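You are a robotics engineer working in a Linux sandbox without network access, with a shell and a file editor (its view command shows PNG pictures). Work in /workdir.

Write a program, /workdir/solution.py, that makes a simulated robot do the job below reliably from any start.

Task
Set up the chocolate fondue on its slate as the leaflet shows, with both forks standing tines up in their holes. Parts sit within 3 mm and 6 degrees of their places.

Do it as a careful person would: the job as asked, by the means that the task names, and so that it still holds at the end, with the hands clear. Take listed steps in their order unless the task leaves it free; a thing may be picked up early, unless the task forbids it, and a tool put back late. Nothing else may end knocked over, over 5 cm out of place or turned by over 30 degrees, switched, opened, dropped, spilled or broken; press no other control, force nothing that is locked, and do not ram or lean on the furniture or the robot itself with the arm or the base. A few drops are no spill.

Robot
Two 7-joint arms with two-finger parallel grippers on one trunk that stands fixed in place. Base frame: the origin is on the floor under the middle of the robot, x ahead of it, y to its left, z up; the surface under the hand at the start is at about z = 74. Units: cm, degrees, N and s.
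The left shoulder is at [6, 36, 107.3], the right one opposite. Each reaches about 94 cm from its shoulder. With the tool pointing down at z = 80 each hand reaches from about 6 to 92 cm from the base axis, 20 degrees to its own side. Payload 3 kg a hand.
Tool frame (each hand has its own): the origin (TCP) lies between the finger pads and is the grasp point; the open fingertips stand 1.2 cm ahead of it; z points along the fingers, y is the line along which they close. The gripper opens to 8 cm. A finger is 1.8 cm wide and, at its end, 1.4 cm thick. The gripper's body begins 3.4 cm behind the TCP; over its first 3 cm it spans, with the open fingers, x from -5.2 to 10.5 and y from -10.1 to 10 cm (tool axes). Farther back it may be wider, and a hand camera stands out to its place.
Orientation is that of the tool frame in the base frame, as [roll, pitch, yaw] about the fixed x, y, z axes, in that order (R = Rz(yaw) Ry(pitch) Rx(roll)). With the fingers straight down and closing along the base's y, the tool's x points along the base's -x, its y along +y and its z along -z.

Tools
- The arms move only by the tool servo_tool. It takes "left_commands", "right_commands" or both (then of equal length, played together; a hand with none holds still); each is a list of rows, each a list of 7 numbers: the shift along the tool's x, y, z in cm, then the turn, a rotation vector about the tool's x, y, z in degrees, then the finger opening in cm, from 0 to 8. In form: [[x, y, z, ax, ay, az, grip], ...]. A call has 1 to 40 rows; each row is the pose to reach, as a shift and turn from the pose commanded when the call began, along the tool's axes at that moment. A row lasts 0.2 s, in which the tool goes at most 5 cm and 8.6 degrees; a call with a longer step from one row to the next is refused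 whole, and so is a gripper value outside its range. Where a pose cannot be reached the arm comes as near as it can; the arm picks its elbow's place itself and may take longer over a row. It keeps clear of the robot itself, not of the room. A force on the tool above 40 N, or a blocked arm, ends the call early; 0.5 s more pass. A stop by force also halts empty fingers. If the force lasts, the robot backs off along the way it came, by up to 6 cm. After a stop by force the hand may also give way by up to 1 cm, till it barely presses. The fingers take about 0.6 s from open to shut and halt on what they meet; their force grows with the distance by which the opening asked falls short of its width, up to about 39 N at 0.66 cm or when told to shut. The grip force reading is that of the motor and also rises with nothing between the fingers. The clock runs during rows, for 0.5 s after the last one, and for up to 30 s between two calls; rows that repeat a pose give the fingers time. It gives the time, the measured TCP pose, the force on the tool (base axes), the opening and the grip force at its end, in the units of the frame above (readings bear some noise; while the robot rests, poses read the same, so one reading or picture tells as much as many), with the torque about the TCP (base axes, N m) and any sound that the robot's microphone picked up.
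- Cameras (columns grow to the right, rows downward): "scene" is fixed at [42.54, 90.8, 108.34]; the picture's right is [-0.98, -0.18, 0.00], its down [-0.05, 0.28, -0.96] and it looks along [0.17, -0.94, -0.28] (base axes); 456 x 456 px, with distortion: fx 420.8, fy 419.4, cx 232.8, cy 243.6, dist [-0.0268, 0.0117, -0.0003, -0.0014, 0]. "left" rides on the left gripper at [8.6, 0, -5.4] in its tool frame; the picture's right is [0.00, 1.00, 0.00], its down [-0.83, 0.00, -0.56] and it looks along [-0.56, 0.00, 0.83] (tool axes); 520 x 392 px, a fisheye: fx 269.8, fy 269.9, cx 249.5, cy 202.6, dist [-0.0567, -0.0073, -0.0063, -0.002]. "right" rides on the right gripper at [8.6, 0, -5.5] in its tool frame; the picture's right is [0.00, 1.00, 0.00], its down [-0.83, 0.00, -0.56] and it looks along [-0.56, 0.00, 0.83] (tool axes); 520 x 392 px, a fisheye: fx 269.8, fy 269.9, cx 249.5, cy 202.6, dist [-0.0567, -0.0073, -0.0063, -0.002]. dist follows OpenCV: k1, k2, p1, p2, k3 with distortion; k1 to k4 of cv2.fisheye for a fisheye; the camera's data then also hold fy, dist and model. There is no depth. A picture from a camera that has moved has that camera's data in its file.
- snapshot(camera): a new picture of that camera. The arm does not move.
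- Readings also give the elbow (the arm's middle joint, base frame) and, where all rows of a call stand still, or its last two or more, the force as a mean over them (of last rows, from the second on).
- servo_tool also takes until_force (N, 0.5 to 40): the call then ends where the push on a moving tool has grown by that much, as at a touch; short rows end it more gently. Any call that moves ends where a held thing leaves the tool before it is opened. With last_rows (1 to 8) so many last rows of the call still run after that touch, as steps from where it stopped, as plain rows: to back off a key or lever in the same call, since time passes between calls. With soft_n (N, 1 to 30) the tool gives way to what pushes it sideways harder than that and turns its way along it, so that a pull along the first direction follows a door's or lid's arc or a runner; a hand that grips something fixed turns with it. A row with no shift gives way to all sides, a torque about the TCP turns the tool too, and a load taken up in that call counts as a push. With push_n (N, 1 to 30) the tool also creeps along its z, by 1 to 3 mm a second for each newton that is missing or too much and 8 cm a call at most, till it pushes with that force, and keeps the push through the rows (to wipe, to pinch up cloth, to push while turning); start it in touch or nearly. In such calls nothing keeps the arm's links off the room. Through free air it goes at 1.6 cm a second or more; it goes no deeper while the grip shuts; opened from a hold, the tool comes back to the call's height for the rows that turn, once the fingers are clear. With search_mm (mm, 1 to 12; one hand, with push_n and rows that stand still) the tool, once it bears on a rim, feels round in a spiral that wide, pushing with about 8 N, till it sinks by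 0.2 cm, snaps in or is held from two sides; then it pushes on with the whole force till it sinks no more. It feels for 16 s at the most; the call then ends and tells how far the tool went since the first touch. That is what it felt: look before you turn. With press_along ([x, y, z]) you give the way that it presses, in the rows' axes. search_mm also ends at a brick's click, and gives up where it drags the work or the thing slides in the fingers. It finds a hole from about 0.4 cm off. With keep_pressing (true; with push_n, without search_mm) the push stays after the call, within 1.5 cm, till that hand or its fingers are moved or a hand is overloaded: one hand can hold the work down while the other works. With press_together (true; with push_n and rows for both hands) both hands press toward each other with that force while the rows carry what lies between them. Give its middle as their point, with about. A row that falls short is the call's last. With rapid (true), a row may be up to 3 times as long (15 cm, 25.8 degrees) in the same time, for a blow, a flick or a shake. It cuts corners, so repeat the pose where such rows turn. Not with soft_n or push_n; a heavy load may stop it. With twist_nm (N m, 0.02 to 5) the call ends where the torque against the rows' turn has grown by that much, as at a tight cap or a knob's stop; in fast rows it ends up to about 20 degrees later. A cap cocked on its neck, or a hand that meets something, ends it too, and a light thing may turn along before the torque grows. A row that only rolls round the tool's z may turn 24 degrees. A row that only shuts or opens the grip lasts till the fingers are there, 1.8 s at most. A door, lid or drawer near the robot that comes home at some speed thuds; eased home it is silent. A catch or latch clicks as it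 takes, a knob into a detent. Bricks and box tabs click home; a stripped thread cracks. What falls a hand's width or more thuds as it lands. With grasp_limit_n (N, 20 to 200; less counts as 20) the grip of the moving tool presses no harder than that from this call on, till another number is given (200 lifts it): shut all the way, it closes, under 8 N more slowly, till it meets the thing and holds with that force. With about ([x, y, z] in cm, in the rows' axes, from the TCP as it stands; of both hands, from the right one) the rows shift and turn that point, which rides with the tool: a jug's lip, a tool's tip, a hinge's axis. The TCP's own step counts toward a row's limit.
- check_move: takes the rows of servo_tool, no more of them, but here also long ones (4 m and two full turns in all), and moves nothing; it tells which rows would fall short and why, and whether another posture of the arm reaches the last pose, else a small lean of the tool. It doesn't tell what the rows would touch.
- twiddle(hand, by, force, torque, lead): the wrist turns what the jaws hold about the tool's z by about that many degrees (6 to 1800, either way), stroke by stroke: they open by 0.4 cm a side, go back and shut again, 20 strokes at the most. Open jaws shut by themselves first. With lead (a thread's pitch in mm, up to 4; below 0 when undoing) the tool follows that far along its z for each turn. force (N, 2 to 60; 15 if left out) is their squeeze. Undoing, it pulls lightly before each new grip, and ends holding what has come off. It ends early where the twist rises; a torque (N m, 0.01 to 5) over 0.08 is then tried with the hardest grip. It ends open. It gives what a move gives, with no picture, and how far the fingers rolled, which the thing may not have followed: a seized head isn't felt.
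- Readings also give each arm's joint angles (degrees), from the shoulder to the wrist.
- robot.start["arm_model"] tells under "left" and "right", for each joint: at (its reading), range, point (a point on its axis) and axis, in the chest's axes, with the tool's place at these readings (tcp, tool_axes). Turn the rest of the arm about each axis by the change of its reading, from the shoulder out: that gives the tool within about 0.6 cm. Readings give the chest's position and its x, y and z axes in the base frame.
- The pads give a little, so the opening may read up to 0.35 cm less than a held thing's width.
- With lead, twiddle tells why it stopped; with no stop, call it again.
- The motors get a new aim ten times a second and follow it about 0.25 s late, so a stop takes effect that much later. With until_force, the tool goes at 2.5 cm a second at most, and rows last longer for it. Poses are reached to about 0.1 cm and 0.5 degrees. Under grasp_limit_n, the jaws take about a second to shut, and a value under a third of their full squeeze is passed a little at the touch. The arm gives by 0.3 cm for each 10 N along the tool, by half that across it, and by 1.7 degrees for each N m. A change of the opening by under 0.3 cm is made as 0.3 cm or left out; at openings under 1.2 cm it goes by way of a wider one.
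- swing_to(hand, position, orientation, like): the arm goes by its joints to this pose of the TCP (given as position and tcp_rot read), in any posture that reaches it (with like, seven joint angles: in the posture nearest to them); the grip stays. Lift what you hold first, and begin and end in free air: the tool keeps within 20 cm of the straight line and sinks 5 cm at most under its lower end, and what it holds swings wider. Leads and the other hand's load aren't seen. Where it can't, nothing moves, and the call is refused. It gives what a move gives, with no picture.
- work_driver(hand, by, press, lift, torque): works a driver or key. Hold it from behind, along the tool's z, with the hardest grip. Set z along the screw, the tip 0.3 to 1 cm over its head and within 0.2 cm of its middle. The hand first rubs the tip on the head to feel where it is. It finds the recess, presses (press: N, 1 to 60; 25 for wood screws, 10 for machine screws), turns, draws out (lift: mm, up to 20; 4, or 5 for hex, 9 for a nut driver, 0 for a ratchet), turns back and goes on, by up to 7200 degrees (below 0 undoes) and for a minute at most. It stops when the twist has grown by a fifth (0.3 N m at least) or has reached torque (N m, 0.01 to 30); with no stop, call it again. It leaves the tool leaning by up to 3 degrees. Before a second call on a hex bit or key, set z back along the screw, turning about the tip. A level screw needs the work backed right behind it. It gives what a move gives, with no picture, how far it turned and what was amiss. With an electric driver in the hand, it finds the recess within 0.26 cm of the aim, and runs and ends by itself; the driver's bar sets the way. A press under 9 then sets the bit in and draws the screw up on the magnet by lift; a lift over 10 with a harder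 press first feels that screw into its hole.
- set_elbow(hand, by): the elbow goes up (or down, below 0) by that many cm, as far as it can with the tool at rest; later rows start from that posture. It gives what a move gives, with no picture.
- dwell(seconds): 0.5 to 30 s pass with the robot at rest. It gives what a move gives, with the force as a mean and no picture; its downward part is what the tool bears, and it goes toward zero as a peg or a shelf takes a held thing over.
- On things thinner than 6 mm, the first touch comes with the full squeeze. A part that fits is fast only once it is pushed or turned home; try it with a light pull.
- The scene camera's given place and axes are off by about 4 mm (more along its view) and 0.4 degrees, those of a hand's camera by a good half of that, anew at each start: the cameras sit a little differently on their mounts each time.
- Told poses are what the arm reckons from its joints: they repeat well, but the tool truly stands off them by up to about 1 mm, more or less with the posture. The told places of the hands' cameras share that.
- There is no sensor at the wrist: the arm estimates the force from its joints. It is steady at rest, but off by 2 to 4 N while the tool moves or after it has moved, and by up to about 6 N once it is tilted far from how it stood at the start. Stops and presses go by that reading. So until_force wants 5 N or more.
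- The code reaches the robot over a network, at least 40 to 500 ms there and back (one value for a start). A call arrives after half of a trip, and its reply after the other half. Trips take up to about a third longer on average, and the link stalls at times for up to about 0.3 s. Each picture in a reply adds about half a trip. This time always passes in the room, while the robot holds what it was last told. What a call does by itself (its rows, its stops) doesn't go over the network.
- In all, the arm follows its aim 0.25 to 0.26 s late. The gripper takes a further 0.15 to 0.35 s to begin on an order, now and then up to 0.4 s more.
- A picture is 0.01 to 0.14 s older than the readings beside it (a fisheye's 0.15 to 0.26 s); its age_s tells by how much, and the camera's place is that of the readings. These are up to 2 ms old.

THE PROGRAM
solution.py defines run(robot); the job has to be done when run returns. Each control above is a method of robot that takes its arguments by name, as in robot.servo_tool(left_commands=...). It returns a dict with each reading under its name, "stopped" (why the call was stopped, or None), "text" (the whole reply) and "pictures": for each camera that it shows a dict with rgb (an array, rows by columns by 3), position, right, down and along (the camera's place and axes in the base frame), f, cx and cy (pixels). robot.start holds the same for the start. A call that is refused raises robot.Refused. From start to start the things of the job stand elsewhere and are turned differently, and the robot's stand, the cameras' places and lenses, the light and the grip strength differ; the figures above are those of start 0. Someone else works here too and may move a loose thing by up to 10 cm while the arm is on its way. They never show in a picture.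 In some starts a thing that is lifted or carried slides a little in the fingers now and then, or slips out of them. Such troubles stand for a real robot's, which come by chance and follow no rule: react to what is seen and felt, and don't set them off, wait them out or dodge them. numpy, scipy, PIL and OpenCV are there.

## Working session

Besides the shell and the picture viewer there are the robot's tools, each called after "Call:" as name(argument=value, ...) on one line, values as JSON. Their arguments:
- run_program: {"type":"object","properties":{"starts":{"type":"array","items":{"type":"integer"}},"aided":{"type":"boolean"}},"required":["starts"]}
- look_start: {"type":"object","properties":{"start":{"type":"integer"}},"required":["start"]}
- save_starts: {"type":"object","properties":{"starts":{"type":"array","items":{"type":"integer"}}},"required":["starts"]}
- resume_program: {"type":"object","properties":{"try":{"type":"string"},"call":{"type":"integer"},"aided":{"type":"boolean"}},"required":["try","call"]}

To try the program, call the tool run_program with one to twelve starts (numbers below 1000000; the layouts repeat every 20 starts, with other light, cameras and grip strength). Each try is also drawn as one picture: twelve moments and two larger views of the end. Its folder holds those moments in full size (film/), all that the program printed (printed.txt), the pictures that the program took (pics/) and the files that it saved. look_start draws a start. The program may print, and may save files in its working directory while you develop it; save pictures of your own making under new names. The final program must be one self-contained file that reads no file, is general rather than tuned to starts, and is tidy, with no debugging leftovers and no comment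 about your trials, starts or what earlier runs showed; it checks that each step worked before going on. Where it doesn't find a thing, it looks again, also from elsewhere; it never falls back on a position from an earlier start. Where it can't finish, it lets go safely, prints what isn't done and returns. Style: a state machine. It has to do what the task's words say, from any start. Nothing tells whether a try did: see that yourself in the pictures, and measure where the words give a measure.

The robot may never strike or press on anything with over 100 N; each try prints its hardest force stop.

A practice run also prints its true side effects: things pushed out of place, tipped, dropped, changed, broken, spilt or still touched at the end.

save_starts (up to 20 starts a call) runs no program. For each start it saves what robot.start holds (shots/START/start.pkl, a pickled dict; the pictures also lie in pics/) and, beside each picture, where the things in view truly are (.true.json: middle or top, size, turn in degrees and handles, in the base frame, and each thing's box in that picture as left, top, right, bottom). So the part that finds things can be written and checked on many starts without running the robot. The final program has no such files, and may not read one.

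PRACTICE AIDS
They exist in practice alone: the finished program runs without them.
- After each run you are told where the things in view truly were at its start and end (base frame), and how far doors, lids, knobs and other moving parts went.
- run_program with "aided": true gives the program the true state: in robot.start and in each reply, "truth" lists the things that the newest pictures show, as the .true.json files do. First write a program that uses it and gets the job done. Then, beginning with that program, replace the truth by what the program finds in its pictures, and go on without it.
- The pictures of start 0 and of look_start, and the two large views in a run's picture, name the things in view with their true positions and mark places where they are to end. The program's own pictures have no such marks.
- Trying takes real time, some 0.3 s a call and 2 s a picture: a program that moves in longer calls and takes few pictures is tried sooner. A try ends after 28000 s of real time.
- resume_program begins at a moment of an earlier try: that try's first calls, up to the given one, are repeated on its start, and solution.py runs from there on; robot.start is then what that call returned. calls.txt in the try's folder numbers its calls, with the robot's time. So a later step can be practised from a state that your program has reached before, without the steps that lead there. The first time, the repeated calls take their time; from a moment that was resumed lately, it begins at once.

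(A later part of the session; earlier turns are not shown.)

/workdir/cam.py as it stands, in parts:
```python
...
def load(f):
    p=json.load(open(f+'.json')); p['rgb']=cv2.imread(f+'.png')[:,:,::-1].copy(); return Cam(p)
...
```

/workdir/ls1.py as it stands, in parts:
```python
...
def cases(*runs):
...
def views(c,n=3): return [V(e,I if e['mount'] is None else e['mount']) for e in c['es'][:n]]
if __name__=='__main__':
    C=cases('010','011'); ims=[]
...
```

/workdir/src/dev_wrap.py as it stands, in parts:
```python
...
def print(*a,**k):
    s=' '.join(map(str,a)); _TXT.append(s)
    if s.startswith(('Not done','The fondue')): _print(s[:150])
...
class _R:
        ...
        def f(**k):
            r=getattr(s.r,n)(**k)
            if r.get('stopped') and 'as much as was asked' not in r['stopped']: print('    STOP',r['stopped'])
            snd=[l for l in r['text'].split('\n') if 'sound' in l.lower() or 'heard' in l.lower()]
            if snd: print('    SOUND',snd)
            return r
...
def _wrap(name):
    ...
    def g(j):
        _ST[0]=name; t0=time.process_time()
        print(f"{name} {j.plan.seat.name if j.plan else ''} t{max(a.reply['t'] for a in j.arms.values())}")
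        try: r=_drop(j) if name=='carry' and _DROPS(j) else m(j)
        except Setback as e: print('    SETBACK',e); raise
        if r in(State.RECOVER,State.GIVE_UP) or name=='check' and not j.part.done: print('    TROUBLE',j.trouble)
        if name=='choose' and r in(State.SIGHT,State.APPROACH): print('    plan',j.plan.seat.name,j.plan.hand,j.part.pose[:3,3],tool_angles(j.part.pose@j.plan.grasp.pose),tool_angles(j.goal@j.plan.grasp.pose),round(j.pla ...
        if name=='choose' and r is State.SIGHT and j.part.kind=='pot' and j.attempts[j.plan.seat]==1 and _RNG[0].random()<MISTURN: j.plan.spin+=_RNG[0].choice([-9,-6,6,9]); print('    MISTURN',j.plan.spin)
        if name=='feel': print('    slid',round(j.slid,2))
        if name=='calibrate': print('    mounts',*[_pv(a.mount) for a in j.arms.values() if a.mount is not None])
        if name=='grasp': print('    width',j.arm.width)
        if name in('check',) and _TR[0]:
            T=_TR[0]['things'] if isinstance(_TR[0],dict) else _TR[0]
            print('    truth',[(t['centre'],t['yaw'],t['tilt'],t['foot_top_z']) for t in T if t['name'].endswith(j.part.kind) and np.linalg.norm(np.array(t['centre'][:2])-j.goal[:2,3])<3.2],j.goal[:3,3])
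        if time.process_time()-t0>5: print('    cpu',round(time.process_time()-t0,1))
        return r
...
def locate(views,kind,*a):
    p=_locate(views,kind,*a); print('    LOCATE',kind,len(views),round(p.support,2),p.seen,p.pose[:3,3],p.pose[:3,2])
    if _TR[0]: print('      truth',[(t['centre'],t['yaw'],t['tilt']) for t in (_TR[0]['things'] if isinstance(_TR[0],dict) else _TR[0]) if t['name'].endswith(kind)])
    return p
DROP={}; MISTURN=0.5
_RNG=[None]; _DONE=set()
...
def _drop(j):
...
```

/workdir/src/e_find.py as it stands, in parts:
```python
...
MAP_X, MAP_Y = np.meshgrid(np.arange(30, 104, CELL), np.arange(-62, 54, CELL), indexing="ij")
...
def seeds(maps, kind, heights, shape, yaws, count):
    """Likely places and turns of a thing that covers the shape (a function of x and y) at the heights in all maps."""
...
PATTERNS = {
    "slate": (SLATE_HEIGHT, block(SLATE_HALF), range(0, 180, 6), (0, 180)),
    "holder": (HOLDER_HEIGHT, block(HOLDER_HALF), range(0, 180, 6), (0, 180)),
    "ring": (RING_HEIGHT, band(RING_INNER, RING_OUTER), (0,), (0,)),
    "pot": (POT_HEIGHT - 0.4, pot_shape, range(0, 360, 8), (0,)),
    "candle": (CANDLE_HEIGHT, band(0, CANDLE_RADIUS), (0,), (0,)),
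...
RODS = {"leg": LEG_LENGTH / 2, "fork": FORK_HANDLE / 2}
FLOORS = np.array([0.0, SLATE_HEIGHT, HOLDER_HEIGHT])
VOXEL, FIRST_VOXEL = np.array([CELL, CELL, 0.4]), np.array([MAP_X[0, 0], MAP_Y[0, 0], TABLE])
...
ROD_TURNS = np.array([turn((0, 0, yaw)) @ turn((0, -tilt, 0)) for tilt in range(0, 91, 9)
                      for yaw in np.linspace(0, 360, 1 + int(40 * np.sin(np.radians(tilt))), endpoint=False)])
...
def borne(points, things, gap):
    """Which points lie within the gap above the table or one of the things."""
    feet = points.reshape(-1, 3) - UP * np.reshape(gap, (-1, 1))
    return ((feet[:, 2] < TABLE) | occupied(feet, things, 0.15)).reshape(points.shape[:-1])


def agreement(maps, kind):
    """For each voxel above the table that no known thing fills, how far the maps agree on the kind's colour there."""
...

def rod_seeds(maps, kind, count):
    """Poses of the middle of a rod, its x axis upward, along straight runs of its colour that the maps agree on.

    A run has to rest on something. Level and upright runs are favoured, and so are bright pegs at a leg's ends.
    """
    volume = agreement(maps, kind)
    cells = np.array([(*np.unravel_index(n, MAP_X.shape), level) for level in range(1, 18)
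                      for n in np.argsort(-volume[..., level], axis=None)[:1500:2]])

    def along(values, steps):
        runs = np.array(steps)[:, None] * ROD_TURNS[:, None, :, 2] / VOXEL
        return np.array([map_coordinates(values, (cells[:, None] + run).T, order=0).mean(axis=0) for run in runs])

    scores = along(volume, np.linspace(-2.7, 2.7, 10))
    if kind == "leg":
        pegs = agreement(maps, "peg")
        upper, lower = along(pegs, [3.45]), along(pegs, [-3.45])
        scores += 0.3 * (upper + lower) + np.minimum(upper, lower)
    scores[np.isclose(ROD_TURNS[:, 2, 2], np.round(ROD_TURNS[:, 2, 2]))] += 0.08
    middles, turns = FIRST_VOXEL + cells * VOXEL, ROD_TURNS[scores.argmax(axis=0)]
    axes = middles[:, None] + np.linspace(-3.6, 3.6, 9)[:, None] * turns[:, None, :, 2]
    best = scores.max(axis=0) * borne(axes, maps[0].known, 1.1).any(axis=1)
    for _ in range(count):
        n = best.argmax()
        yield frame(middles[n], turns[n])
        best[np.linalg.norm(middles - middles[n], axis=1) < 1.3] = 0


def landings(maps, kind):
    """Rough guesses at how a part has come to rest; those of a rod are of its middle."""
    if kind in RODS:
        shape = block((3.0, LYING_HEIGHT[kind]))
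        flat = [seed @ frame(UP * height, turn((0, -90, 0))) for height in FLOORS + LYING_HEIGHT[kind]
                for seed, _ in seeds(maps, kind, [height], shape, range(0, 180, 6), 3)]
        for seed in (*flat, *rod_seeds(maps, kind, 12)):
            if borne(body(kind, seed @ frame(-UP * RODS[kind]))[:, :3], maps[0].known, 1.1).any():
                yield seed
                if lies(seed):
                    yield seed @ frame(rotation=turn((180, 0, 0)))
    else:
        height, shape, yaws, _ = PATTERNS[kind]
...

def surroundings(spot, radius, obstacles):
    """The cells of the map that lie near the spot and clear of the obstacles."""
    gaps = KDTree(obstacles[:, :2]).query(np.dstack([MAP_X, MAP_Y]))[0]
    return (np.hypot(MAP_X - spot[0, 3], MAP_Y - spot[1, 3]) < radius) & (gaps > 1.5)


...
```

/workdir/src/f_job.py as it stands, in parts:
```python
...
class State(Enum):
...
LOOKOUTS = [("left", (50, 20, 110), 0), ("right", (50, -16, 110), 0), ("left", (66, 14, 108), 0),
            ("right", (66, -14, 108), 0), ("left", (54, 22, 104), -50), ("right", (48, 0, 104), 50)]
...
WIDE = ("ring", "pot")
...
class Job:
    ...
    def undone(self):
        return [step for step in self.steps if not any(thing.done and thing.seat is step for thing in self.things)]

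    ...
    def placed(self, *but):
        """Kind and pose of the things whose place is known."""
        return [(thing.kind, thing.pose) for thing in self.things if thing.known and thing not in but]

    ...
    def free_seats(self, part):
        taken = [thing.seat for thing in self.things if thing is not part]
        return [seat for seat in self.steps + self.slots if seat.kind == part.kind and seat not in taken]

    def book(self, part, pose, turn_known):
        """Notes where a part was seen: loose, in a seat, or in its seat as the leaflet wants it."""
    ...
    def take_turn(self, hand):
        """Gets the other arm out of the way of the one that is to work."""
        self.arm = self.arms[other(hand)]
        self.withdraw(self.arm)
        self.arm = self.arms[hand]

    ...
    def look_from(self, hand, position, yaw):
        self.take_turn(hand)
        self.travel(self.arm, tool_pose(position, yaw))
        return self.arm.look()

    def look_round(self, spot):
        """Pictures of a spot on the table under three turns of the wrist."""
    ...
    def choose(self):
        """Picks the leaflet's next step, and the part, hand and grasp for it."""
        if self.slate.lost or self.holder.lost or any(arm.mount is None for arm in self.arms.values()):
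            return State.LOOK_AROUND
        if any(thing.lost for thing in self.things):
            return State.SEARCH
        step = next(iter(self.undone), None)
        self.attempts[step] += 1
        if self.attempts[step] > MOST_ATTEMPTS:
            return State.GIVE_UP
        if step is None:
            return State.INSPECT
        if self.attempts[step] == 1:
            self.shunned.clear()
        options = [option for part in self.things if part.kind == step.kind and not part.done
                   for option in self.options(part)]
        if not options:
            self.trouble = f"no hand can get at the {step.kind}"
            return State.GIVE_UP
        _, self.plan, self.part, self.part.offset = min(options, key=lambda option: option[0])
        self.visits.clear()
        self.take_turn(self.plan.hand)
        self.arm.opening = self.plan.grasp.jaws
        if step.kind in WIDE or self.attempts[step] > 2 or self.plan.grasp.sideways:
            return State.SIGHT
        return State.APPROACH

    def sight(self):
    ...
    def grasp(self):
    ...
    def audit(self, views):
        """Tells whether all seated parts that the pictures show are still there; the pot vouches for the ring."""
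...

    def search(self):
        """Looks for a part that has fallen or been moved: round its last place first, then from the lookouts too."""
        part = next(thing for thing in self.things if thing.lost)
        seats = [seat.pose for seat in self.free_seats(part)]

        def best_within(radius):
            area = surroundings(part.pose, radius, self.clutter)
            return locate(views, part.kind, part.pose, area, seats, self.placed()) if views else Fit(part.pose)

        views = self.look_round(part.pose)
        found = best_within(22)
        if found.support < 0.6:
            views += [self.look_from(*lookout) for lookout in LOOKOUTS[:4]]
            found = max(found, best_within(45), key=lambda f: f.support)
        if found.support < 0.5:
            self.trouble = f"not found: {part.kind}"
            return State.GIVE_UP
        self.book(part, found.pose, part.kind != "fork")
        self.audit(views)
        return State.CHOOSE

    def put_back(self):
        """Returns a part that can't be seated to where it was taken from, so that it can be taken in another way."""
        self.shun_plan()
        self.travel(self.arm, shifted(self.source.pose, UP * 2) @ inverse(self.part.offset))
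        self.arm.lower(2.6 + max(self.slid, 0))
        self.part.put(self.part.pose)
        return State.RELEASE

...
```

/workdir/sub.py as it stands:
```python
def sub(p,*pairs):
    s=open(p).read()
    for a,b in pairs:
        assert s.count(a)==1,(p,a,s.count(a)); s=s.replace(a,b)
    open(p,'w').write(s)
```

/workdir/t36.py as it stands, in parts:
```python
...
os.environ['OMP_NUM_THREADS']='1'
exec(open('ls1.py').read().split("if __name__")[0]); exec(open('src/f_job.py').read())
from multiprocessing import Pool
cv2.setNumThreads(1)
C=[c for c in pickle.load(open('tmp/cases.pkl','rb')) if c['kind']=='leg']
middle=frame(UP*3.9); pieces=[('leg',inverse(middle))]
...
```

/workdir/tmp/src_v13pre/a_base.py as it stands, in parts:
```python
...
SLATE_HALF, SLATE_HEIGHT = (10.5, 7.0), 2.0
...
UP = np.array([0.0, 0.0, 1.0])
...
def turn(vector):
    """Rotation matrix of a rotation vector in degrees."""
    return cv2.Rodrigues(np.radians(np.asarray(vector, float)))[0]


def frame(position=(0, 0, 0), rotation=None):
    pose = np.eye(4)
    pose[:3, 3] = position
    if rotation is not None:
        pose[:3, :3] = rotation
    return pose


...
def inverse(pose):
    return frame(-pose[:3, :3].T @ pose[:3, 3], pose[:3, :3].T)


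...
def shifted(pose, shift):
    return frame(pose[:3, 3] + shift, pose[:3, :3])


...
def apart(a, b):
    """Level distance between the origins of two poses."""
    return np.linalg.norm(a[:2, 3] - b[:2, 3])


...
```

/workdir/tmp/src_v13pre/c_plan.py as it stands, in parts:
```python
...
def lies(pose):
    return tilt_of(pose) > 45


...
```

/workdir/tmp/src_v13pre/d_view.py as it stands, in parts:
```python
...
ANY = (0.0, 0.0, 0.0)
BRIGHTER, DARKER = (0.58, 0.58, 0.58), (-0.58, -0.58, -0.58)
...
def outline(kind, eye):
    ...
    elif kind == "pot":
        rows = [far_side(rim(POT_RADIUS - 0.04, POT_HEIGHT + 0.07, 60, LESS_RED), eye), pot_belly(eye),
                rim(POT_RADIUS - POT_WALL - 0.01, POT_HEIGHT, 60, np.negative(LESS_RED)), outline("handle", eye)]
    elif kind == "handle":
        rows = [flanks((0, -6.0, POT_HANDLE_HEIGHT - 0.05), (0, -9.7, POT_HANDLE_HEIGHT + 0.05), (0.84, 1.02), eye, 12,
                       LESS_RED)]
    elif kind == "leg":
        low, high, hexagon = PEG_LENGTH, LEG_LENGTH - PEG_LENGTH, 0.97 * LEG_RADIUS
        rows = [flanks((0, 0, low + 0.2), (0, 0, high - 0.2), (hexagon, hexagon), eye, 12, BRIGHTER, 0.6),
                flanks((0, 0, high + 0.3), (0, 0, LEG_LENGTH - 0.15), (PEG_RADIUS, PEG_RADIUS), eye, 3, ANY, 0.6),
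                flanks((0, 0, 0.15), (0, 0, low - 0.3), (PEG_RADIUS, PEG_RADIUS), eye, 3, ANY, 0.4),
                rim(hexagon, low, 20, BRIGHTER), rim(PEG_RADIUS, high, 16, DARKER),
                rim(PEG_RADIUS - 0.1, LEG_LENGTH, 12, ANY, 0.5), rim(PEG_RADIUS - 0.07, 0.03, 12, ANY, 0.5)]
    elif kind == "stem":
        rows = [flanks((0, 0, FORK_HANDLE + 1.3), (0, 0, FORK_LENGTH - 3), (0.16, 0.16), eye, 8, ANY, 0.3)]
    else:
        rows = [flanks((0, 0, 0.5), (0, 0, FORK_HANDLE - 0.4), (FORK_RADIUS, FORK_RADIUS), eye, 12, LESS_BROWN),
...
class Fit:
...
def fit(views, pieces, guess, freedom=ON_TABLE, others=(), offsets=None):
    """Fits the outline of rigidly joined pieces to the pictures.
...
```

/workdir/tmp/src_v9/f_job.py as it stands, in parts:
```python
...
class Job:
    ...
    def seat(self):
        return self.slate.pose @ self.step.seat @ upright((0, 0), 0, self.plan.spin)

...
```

```bash
cd /workdir && python - <<'E'
from sub import sub
s=open('src/e_find.py').read()
a=s.index('def rod_seeds'); b=s.index('def surroundings')
s=s[:a]+'''def rod_seeds(maps, kind, count):
    """Poses of the middle of a rod, its x axis upward, along straight runs of its colour that the maps agree on.

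    A run has to rest on something. Level and upright runs are favoured; a leg is also sought by its bright pegs.
    """
    volume = agreement(maps, kind)
    cells = np.array([(*np.unravel_index(n, MAP_X.shape), level) for level in range(1, 18)
                      for n in np.argsort(-volume[..., level], axis=None)[:1500:2]])
    middles = FIRST_VOXEL + cells * VOXEL

    def along(values, steps):
        runs = np.array(steps)[:, None] * ROD_TURNS[:, None, :, 2] / VOXEL
        return np.array([map_coordinates(values, (cells[:, None] + run).T, order=0).mean(axis=0) for run in runs])

    rankings = [along(volume, np.linspace(-2.7, 2.7, 10)) + 0.08 * np.isin(ROD_TURNS[:, 2, 2:].round(3), (0, 1))]
    if kind == "leg":
        pegs = agreement(maps, "peg")
        upper, lower = along(pegs, [3.45]), along(pegs, [-3.45])
        rankings.append(rankings[0] + 0.3 * (upper + lower) + np.minimum(upper, lower))
    for scores in rankings:
        turns = ROD_TURNS[scores.argmax(axis=0)]
        axes = middles[:, None] + np.linspace(-3.6, 3.6, 9)[:, None] * turns[:, None, :, 2]
        best = scores.max(axis=0) * borne(axes, maps[0].known, 1.1).any(axis=1)
        for _ in range(count):
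            n = best.argmax()
            yield frame(middles[n], turns[n])
            best[np.linalg.norm(middles - middles[n], axis=1) < 1.3] = 0


def landings(maps, kind):
    """Rough guesses at how a part has come to rest; those of a rod are of its middle."""
    if kind in RODS:
        for seed in rod_seeds(maps, kind, 12):
            yield seed
            if lies(seed):
                yield seed @ frame(rotation=turn((180, 0, 0)))
    else:
        height, shape, yaws, _ = PATTERNS[kind]
        for floor in (*FLOORS, SLATE_HEIGHT / 2):
            yield from (shifted(seed, UP * floor) for seed, _ in seeds(maps, kind, [floor + height], shape, yaws, 2))


'''+s[b:]
open('src/e_find.py','w').write(s)
E
cat > t37.py <<'E'
exec(open('ls1.py').read().split("if __name__")[0]); exec(open('src/f_job.py').read())
C=[c for c in pickle.load(open('tmp/cases.pkl','rb')) if c['kind']=='leg']
middle=frame(UP*3.9); pieces=[('leg',inverse(middle))]
src=open('src/d_view.py').read()
VAR={'base':[],'warm':[('eye, 12, BRIGHTER, 0.6)','eye, 12, (0.8,0.55,0.1), 0.6)')],'warmer':[('eye, 12, BRIGHTER, 0.6)','eye, 12, (0.9,0.35,-0.25), 0.6)')],'any':[('eye, 12, BRIGHTER, 0.6)','eye, 12, ANY, 0.6)')]}
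R={k:[] for k in VAR}; VS=[views(c) for c in C]
for k,subs in VAR.items():
    s=src
    for a,b in subs: assert a in s; s=s.replace(a,b)
    g={**globals()}; exec(s,g); outline=g['outline']
    for c,vs in zip(C,VS):
        t=min(c['truth'],key=lambda t:np.linalg.norm(t['centre'][:2]-c['spot'][:2,3]))
        if t['tilt'] not in(0,90): continue
        a=np.radians(t['yaw']-90); z=np.array([np.cos(a),np.sin(a),0])
        G=[frame(t['centre'],np.c_[UP,np.cross(s*z,UP),s*z]) for s in(1,-1)] if t['tilt'] else [frame(t['centre'])]
        R[k].append((t['tilt'],t['centre'][2],max(fit(vs,pieces,g,(0.2,0.2,0.2,2,2,0),c['known']).support for g in G)))
for k,r in R.items():
    r=np.array(r); print(k,'table',np.sort(r[(r[:,0]==90)&(r[:,1]<75),2]),'slate',np.sort(r[(r[:,0]==90)&(r[:,1]>75),2]),'up',np.sort(r[r[:,0]==0,2]))
E
python t37.py
```

```text
base table [0.53 0.58 0.61 0.71 0.71 0.72 0.76 0.8  0.8  0.84 0.84 0.85] slate [0.59 0.63 0.64 0.64 0.65 0.71 0.76] up [0.59 0.64 0.68 0.69 0.7  0.72 0.73 0.74 0.8  0.8  0.81 0.82 0.83 0.84 0.91]
warm table [0.52 0.58 0.6  0.7  0.71 0.71 0.77 0.8  0.8  0.84 0.84 0.84] slate [0.58 0.62 0.64 0.64 0.65 0.71 0.77] up [0.57 0.64 0.67 0.67 0.69 0.72 0.72 0.74 0.79 0.8  0.81 0.83 0.83 0.85 0.92]
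warmer table [0.5  0.58 0.61 0.7  0.71 0.72 0.77 0.8  0.8  0.84 0.84 0.84] slate [0.57 0.6  0.61 0.63 0.65 0.69 0.76] up [0.55 0.61 0.65 0.66 0.67 0.72 0.72 0.74 0.79 0.8  0.82 0.82 0.84 0.84 0.91]
any table [0.55 0.59 0.66 0.7  0.7  0.73 0.77 0.8  0.8  0.84 0.84 0.85] slate [0.64 0.68 0.69 0.7  0.75 0.76 0.76] up [0.6  0.65 0.67 0.68 0.7  0.72 0.72 0.75 0.8  0.81 0.82 0.82 0.82 0.86 0.92]
```

```bash
cd /workdir && (time python ls4.py leg,fork 3:7; time python ls4.py leg,fork 0:7) 2>&1 | cut -d' ' -f1-5,7-
```

```text
011_start3:40 leg tilt90 z76.7 far2 d0.20 tilt90 s0.78 bad0.48/129@20.9 36s 
011_start4:33 leg tilt0 z77.9 far4 d0.17 tilt0 s0.80 bad0.62/211@1.5 30s 
012_start1:29 leg tilt28 z79.2 far2 d0.27 tilt28 s0.80 bad0.51/191@1.6 31s 
012_start2:26 leg tilt90 z76.7 far10 d0.11 tilt90 s0.78 bad0.49/142@23.3 30s 
012_start3:33 leg tilt0 z79.9 far3 d0.13 tilt0 s0.71 bad0.44/162@24.5 23s 
014_start9:35 leg tilt90 z74.7 far10 d0.12 tilt90 s0.74 bad0.52/297@1.6 22s 
016_start155:19 leg tilt90 z74.7 far3 d0.03 tilt90 s0.82 bad0.44/74@36.9 23s 

real	1m48.346s
user	3m9.914s
sys	0m4.604s
011_start3:40 leg tilt90 z76.7 far2 d0.08 tilt90 s0.77 bad0.48/126@20.9 38s 
011_start4:33 leg tilt0 z77.9 far4 d0.10 tilt67 s0.73 bad0.49/456@1.6 35s 
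012_start1:29 leg tilt28 z79.2 far2 d0.27 tilt28 s0.68 bad0.49/166@29.3 34s 
012_start2:26 leg tilt90 z76.7 far10 d0.06 tilt90 s0.67 bad0.41/308@23.2 35s 
012_start3:33 leg tilt0 z79.9 far3 d0.16 tilt0 s0.66 bad0.42/143@25.3 34s 
014_start9:35 leg tilt90 z74.7 far10 d0.11 tilt90 s0.79 bad0.49/498@1.9 37s 
016_start155:19 leg tilt90 z74.7 far3 d0.03 tilt90 s0.68 bad0.48/89@36.7 35s 

real	2m18.974s
user	4m1.864s
sys	0m4.563s
```

```bash
cd /workdir && sed -n 172,225p runs/016_start156/dev.txt | cut -c1-150; sed -n 150,182p runs/016_start146/dev.txt | cut -c1-150
```

```text
    [50] measure_base slate s0.58/60 [ 0.01  0.02 -0.    0.    0.    0.08]
    [50] measure_base slate* s0.58/60 [ 0.01  0.02 -0.    0.    0.    0.08]
insert pot t316.7
    lower True [ 0.03 -0.01  0.97] -> [-0.03  0.03  0.01] [1.4, 0.8, -0.4]
release pot t325.8
check pot t329.0
    [53] measure_base slate s0.78/319 [ 0.    0.02  0.   -0.    0.01 -0.05]
    [53] check pot s0.86/363 [-0.03 -0.08  0.03 -0.28 -0.88  0.39]
    TROUBLE the pot doesn't sit as it should
    truth [([68.5, 3.7, 85.2], -83.0, 0, [82.3, 88.0])] [71.11  3.95 82.3 ]
choose pot t341.7
    plan pot left [71.03  3.98 82.33] [-37.93   0.42  -0.82] [-44.32   0.     0.  ] 0.0
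sight pot t341.7
    [54] measure_base slate s0.41/60 [-0.01  0.01 -0.   -0.   -0.   -0.05]
    [54] measure_base slate* s0.32/71 [-0.67 -0.   -0.   -0.   -0.   -0.13]
    TROUBLE the slate isn't where it was
recover pot t349.8
choose pot t351.9
look_around pot t351.9
    [55] find slate m1.01 0.46/354 [71.19  0.44 74.  ] -89
    [56] find slate m1.11 0.51/353 [71.18  0.48 74.  ] -90
calibrate pot t360.5
    mounts [ 0.09 -0.04  0.12  0.09  0.2   0.07] [-0.18  0.02  0.16  0.08  0.05  0.07]
choose pot t360.5
    plan pot right [71.03  3.98 82.33] [52.07 -0.82 -0.42] [45.32  0.    0.  ] 0.0
sight pot t360.5
    [57] measure_base slate s0.80/126 [ 0.02 -0.07 -0.02 -0.    0.01  0.51]
approach pot t365.5
    [58] relocate pot* s0.91/138 [-0.21 -0.07  0.    0.    0.   -0.2 ]
    [59] relocate pot* s0.92/115 [ 0.16 -0.04  0.    0.    0.    0.17]
    [60] relocate pot* s0.82/116 [-0.14 -0.02  0.    0.    0.    0.22]
grasp pot t376.6
    width 0.4
lift pot t380.7
    [61] measure_hold pot s0.86/100 [ 0.07  0.07 -0.01  0.42 -0.51 -0.34]
    [61] measure_hold pot* s0.87/101 [ 0.07  0.07 -0.02  0.37 -0.52 -0.34]
carry pot t382.5
align pot t387.0
    [62] measure_hold pot s0.83/100 [ 0.07  0.07 -0.01  0.45 -0.46 -0.57]
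    [62] measure_hold pot* s0.83/101 [ 0.07  0.07 -0.01  0.41 -0.48 -0.58]
    [62] measure_base slate s0.76/126 [-0.04  0.01 -0.02 -0.    0.01 -0.05]
    [63] measure_hold pot s0.80/102 [ 0.07  0.07 -0.02  0.33 -0.5  -0.61]
    [63] measure_hold pot* s0.86/102 [ 0.08  0.07 -0.04  0.22 -0.48 -0.62]
    [63] measure_base slate s0.81/124 [-0.01 -0.01 -0.02  0.    0.01  0.02]
insert pot t389.1
    lower True [0.03 0.02 1.01] -> [-0.    0.02 -0.01] [0.2, 0.1, -2.7]
release pot t393.4
check pot t396.8
    [66] measure_base slate s0.89/356 [ 0.02  0.   -0.01  0.    0.01 -0.  ]
    [66] check pot s0.84/370 [-0.2   0.11 -0.04  0.34 -0.19  0.89]
    truth [([68.6, 4.0, 85.2], -88.0, 0, [82.3, 88.0])] [71.06  3.93 82.3 ]
choose pot t410.7
    plan fork 1 right [ 66.21 -15.73  75.2 ] [105.91   0.     0.  ] [90.83  0.    0.  ] 0.3
approach fork 1 t410.7
    [44] measure_base slate s0.88/141 [ 0.   -0.03 -0.02  0.    0.01  0.13]
approach pot t323.0
    [45] relocate pot* s0.97/141 [0.67 0.35 0.   0.   0.   0.74]
    [46] relocate pot* s0.95/117 [ 0.04  0.02  0.    0.    0.   -0.12]
    [47] relocate pot* s0.91/109 [0.04 0.01 0.   0.   0.   0.05]
grasp pot t343.6
    width 0.62
lift pot t353.4
    [48] measure_hold pot s0.90/104 [-0.    0.02  0.    0.33 -0.   -2.44]
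    [48] measure_hold pot* s0.90/104 [-0.    0.02 -0.    0.31  0.   -2.45]
carry pot t355.6
align pot t366.1
    [49] measure_hold pot s0.70/105 [-0.04  0.04 -0.16  0.81 -0.42 -2.67]
    [49] measure_hold pot* s0.68/104 [-0.02  0.02 -0.3   0.01 -0.5  -1.81]
    [49] measure_base slate s0.85/65 [ 0.   -0.02 -0.    0.   -0.   -0.08]
    [50] measure_hold pot s0.72/103 [-0.05  0.06 -0.17  0.64 -0.34 -2.03]
    [50] measure_hold pot* s0.71/104 [-0.01  0.03 -0.26  0.12 -0.4  -2.15]
    [50] measure_base slate s0.86/64 [ 0.01 -0.   -0.    0.   -0.   -0.04]
insert pot t369.1
    lower True [0.   0.02 0.96] -> [-0.   -0.04  0.08] [0.9, 1.6, -1.3]
release pot t375.7
check pot t379.8
    [53] measure_base slate s0.80/307 [ 0.01 -0.02 -0.   -0.    0.   -0.02]
    [53] check pot s0.80/343 [ 0.09 -0.07 -0.04 -0.54 -0.71 -4.46]
    TROUBLE the pot doesn't sit as it should
    truth [([63.0, -1.3, 85.2], 19.0, 0, [82.3, 88.0])] [62.08  1.29 82.3 ]
choose pot t396.7
    plan pot left [62.2   1.27 82.26] [-57.26   0.68   0.58] [-52.15   0.     0.  ] 0.0
sight pot t396.7
    [54] measure_base slate s0.92/88 [ 0.    0.01 -0.01 -0.    0.    0.05]
approach pot t405.9
    [55] relocate pot* s0.83/134 [-0.02  0.    0.    0.    0.    1.67]
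    [56] relocate pot* s0.85/102 [ 0.06 -0.04  0.    0.    0.    0.17]
```

```bash
cd /workdir && python - <<'E'
from sub import sub
s=open('src/f_job.py').read()
a=s.index('    def search(self):'); b=s.index('    def put_back(self):')
s=s[:a]+'''    def sweeps(self, spot):
        """Sets of pictures to seek a part in, each with how far from its last spot, and what fit is then good enough."""
        yield self.look_round(spot), 22, 0.65
        yield [self.look_from(*lookout) for lookout in LOOKOUTS[:4]], 60, 0.56
        for hand, base in (("left", self.slate), ("right", self.holder)):
            self.take_turn(hand)
            yield self.look_round(base.pose), 60, 0.56

    def search(self):
        """Looks for a part that has fallen or been moved: round its last place first, then from elsewhere."""
        part = next(thing for thing in self.things if thing.lost)
        seats = [seat.pose for seat in self.free_seats(part)]
        best, taken = Fit(part.pose), []
        for views, radius, enough in self.sweeps(part.pose):
            if views:
                area = surroundings(part.pose, radius, self.clutter)
                best = max(best, locate(views, part.kind, part.pose, area, seats, self.placed()), key=lambda f: f.support)
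            taken += views
            if best.support >= enough:
                break
        if not best.support:
            self.trouble = f"not found: {part.kind}"
            return State.GIVE_UP
        self.book(part, best.pose, part.kind != "fork")
        self.audit(taken)
        return State.CHOOSE

'''+s[b:]
open('src/f_job.py','w').write(s)
sub('src/f_job.py',
('''        if step.kind in WIDE or self.attempts[step] > 2 or self.plan.grasp.sideways:
            return State.SIGHT
        return State.APPROACH
''','''        tricky = step.kind in WIDE or self.attempts[step] > 2 or self.plan.grasp.sideways
        return State.SIGHT if tricky and apart(self.part.pose, self.goal) > 1 else State.APPROACH
'''))
sub('src/dev_wrap.py',
("DROP={}; MISTURN=0.5","DROP=dict(leg=.6); MISTURN=0; STOP_AT='ring'"),
("        try: r=_drop(j)","        if name=='choose' and j.undone and j.undone[0].name==STOP_AT and not any(t.lost for t in j.things): j.trouble='dev stop'; return State.PARK\n        try: r=_drop(j)"))
E
./build.sh dev; time python ls4.py leg,fork,ring,pot,candle > tmp/ls_3.txt; grep "MISS\|WRONG" tmp/ls_3.txt; grep -v "leg\|fork" tmp/ls_3.txt | cut -d' ' -f1-5,7-
```

```text
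011_start0:37 leg tilt15 z79.5 far27 ->  bad0.41/207@33.9 14s MISS
011_start7:23 leg tilt90 z74.7 far30 ->  bad0.4/104@33.0 12s MISS
012_start1:29 leg tilt28 z79.2 far2 ->  bad0.34/165@3.0 14s MISS
014_start13:10 candle tilt0 z74.9 far10 ->  bad0.28/150@13.6 3s MISS
010_start114:46 ring tilt0 z74.5 far7 d0.07 tilt0 s0.69 bad0.21/438@18.1 12s 
011_start1:12 candle tilt0 z74.9 far7 d0.17 tilt0 s0.95 bad0.28/130@9.1 4s 
011_start1:21 candle tilt0 z74.9 far7 d0.06 tilt0 s0.97 bad0.21/143@23.1 4s 
011_start1:34 candle tilt18 z76.8 far0 d0.23 tilt19 s0.99 bad0/0@0 3s 
011_start2:12 candle tilt0 z76.9 far4 d0.12 tilt0 s0.99 bad0.29/144@22.9 4s 
011_start4:12 candle tilt0 z76.3 far0 d0.15 tilt1 s1.00 bad0.31/124@19.8 4s 
011_start5:12 candle tilt0 z76.9 far2 d0.14 tilt0 s0.97 bad0.29/120@2.1 4s 
011_start6:12 candle tilt0 z74.9 far7 d0.08 tilt0 s0.97 bad0.29/154@9.6 4s 
012_start1:12 candle tilt0 z74.9 far4 d0.17 tilt5 s0.97 bad0.25/156@6.4 4s 
012_start2:12 candle tilt180 z74.9 far12 d0.21 tilt5 s0.88 bad0.3/131@32.6 4s 
012_start3:53 ring tilt0 z74.5 far0 d0.14 tilt0 s0.54 bad0.19/296@16.6 10s 
012_start5:12 candle tilt0 z76.9 far3 d0.17 tilt0 s0.96 bad0.35/120@2.5 4s 
012_start6:12 candle tilt0 z74.9 far5 d0.12 tilt9 s0.96 bad0.31/124@8.1 4s 
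012_start7:12 candle tilt0 z74.9 far1 d0.05 tilt0 s0.98 bad0.06/120@18.0 3s 
014_start10:12 candle tilt0 z74.9 far3 d0.10 tilt0 s0.98 bad0.06/120@19.2 3s 
014_start10:51 ring tilt0 z74.5 far6 d0.03 tilt0 s0.63 bad0.19/437@22.2 10s 
014_start11:12 candle tilt0 z76.3 far0 d0.12 tilt1 s1.00 bad0/0@0 4s 
014_start12:12 candle tilt0 z74.9 far7 d0.10 tilt0 s0.98 bad0.27/120@22.6 3s 
014_start12:48 ring tilt0 z74.5 far7 d0.02 tilt0 s0.68 bad0.21/412@25.2 11s 
014_start12:66 pot tilt0 z76.9 far2 d0.11 tilt0 s0.85 bad0.15/370@10.6 10s 
014_start13:10 candle tilt0 z74.9 far10  bad0.28/150@13.6 3s MISS
014_start13:21 candle tilt0 z76.3 far0 d0.07 tilt1 s1.00 bad0/0@0 3s 
014_start4:12 candle tilt0 z76.3 far0 d0.19 tilt2 s1.00 bad0.34/143@17.5 3s 
014_start4:60 pot tilt0 z76.9 far2 d0.21 tilt0 s0.86 bad0.18/326@9.3 11s 
014_start8:10 candle tilt0 z74.9 far5 d0.13 tilt0 s0.98 bad0.22/144@17.0 4s 
014_start8:17 candle tilt0 z74.9 far4 d0.04 tilt0 s0.97 bad0.28/159@17.3 4s 
015_start133:41 ring tilt0 z74.5 far6 d0.13 tilt0 s0.68 bad0.27/235@19.5 11s 
016_start160:55 pot tilt0 z76.9 far10 d0.15 tilt0 s0.83 bad0.18/368@10.0 9s 
real	7m19.601s
user	14m16.809s
sys	0m8.661s
```

```bash
cd /workdir && ls && wc -l src/*.py && cat build.sh && cat src/dev_wrap.py && ls runs | tail -20
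```

```text
an.py
build.sh
cab.py
cam.py
chk.py
dv.py
edge.py
lib0.py
ls1.py
ls2.py
ls3.py
ls4.py
mc1.py
mc2.py
mkc.py
mont.py
ov.py
pics
rim.py
rt.py
runs
shots
show.py
solution.py
src
start0
sub.py
t1.py
t10.py
t11.py
t12.py
t13.py
t14.py
t15.py
t16.py
t17.py
t18.py
t19.py
t2.py
t20.py
t21.py
t22.py
t23.py
t24.py
t25.py
t26.py
t27.py
t28.py
t29.py
t3.py
t30.py
t31.py
t32.py
t33.py
t34.py
t35.py
t36.py
t37.py
t4.py
t5.py
t6.py
t7.py
t8.py
t9.py
tmp
tune.py
v.py
why.py
  125 src/a_base.py
  179 src/b_arm.py
  228 src/c_plan.py
  359 src/d_view.py
   62 src/dev_mech.py
   10 src/dev_truth.py
   90 src/dev_wrap.py
  303 src/e_find.py
  594 src/f_job.py
 1950 total
#!/bin/bash
cd /workdir; python - "$@" <<'P'
import sys
parts=[open(f'src/{f}.py').read().strip('\n') for f in ['a_base','b_arm','c_plan','d_view','e_find','f_job']+(['dev_wrap'] if 'dev' in sys.argv else [])]
open('solution.py','w').write('\n\n\n'.join(parts)+'\n')
P
python -c "import solution" && python -m pyflakes solution.py 2>/dev/null | head


# ---- dev logging
import pickle,time,traceback
_print=print; _TXT=[]
def print(*a,**k):
    s=' '.join(map(str,a)); _TXT.append(s)
    if s.startswith(('Not done','The fondue')): _print(s[:150])
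_LOG=[]; _J=[None]; _ST=['']; _TR=[None]
def _pv(P): return np.r_[P[:3,3],Rotation.from_matrix(P[:3,:3]).as_rotvec(degrees=True)]
class _R:
    def __init__(s,r): s.r=r; s.start=r.start; s.Refused=r.Refused
    def snapshot(s,**k):
        r=s.r.snapshot(**k); j=_J[0]; a=j.arms.get(k['camera']); _TR[0]=r.get('truth')
        _LOG.append(dict(tag=_ST[0],t=a and a.reply['t'],hand=k['camera'],pic=r['pictures'][k['camera']],truth=r.get('truth'),pose=a and a.pose,width=a and a.width,mount=a and a.mount,kind=j.part.kind if j.part else '',
            world=[(t.kind,t.pose if t.known else None,type(t.base).__name__ if isinstance(t.base,Arm) else t.base and t.base.kind) for t in j.things],part=j.things.index(j.part) if j.part else None,hold=j.hold,grasp=j.plan and j.plan.grasp.pose,seats=[x.pose for x in j.free_seats(t)] if _ST[0]=='search' and (t:=next((t for t in j.things if t.lost),None)) else None,lost=[(t.kind,t.pose) for t in j.things if t.lost and t.offset is not None],clutter=j.clutter))
        return r
    def __getattr__(s,n):
        def f(**k):
            r=getattr(s.r,n)(**k)
            if r.get('stopped') and 'as much as was asked' not in r['stopped']: print('    STOP',r['stopped'])
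            snd=[l for l in r['text'].split('\n') if 'sound' in l.lower() or 'heard' in l.lower()]
            if snd: print('    SOUND',snd)
            return r
        return f
_fit=fit
def fit(views,pieces,guess,freedom=ON_TABLE,others=(),offsets=None):
    f=_fit(views,pieces,guess,freedom,others,offsets)
    import sys
    who=sys._getframe(1).f_code.co_name
    if who not in('find','calibrate','best_turn') and who not in('merit','<listcomp>') and (who!='locate' or f.support>.5) and (who!='audit' or f.support<.6): print(f'    [{len(_LOG)-1}] {who} {pieces[0][0]}{"*" if offsets is not None else ""} s{f.support:.2f}/{f.seen}',_pv(inverse(guess)@f.pose))
    return f
_find=find
def find(m,pieces,others,*a,**k):
    f,mer=_find(m,pieces,others,*a,**k); print(f'    [{len(_LOG)-1}] find {pieces[0][0]} m{mer:.2f}',*((f'{f.support:.2f}/{f.seen}',f.pose[:3,3],round(yaw_of(f.pose))) if f else ())); return f,mer
def _wrap(name):
    m=getattr(Job,name)
    def g(j):
        _ST[0]=name; t0=time.process_time()
        print(f"{name} {j.plan.seat.name if j.plan else ''} t{max(a.reply['t'] for a in j.arms.values())}")
        if name=='choose' and j.undone and j.undone[0].name==STOP_AT and not any(t.lost for t in j.things): j.trouble='dev stop'; return State.PARK
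        try: r=_drop(j) if name=='carry' and _DROPS(j) else m(j)
        except Setback as e: print('    SETBACK',e); raise
        if r in(State.RECOVER,State.GIVE_UP) or name=='check' and not j.part.done: print('    TROUBLE',j.trouble)
        if name=='choose' and r in(State.SIGHT,State.APPROACH): print('    plan',j.plan.seat.name,j.plan.hand,j.part.pose[:3,3],tool_angles(j.part.pose@j.plan.grasp.pose),tool_angles(j.goal@j.plan.grasp.pose),round(j.plan.cost,1))
        if name=='choose' and r is State.SIGHT and j.part.kind=='pot' and j.attempts[j.plan.seat]==1 and _RNG[0].random()<MISTURN: j.plan.spin+=_RNG[0].choice([-9,-6,6,9]); print('    MISTURN',j.plan.spin)
        if name=='feel': print('    slid',round(j.slid,2))
        if name=='calibrate': print('    mounts',*[_pv(a.mount) for a in j.arms.values() if a.mount is not None])
        if name=='grasp': print('    width',j.arm.width)
        if name in('check',) and _TR[0]:
            T=_TR[0]['things'] if isinstance(_TR[0],dict) else _TR[0]
            print('    truth',[(t['centre'],t['yaw'],t['tilt'],t['foot_top_z']) for t in T if t['name'].endswith(j.part.kind) and np.linalg.norm(np.array(t['centre'][:2])-j.goal[:2,3])<3.2],j.goal[:3,3])
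        if time.process_time()-t0>5: print('    cpu',round(time.process_time()-t0,1))
        return r
    setattr(Job,name,g)
for _s in State:
    if hasattr(Job,_s.name.lower()): _wrap(_s.name.lower())
_lower=Arm.lower
def _low(a,d,*x,**k):
    j=_J[0]; off=lambda:(j.part.pose[:3,3]-j.goal[:3,3])@turn((0,0,tool_angles(a.aim)[0]))
    b=off(); r=_lower(a,d,*x,**k); print('    lower',r,b,'->',off(),a.reply[a.hand+'_contact_force']); return r
Arm.lower=_low
_locate=locate
def locate(views,kind,*a):
    p=_locate(views,kind,*a); print('    LOCATE',kind,len(views),round(p.support,2),p.seen,p.pose[:3,3],p.pose[:3,2])
    if _TR[0]: print('      truth',[(t['centre'],t['yaw'],t['tilt']) for t in (_TR[0]['things'] if isinstance(_TR[0],dict) else _TR[0]) if t['name'].endswith(kind)])
    return p
DROP=dict(leg=.6); MISTURN=0; STOP_AT='ring'
_RNG=[None]; _DONE=set()
def _DROPS(j):
    k=j.part
    if k in _DONE: return False
    _DONE.add(k); return _RNG[0].random()<DROP.get(k.kind,0)
def _drop(j):
    a=j.arm; way=route(a.hand,a.aim,j.above_seat(2.2),a.width,j.obstacles(j.part),body(j.part.kind,j.part.offset))
    poses,start=[],a.aim
    for t in way: poses+=between(a.hand,start,t,eased(2.8,5.6)); start=t
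    poses+=[start]*3
    n=int(_RNG[0].integers(1,5 if j.part.kind=='pot' else len(poses)-3)); aim=a.aim
    if n>2: a.play(poses[:n-2])
    a.opening=j.plan.grasp.jaws; a.play(poses[max(n-2,0):n+2]); a.play([a.aim]*3)
    print('    DROP',j.part.kind,n,len(poses),j.part.pose[:3,3])
    raise Setback('forced drop')
def run(robot):
    _RNG[0]=np.random.default_rng(int(np.asarray(robot.start['pictures']['left']['rgb'],np.int64).sum()))
    np.set_printoptions(precision=2,suppress=True,linewidth=200)
    j=_J[0]=Job(_R(robot))
    try: j.run()
    except Exception: traceback.print_exc(); raise
    finally: pickle.dump(_LOG,open('log.pkl','wb')); open('dev.txt','w').write('\n'.join(_TXT)+'\n')
015_start131
015_start132
015_start133
015_start134
015_start135
015_start136
015_start137
015_start138
015_start139
015_start140
015_start141
015_start142
016_start144
016_start146
016_start151
016_start153
016_start155
016_start156
016_start158
016_start160
```

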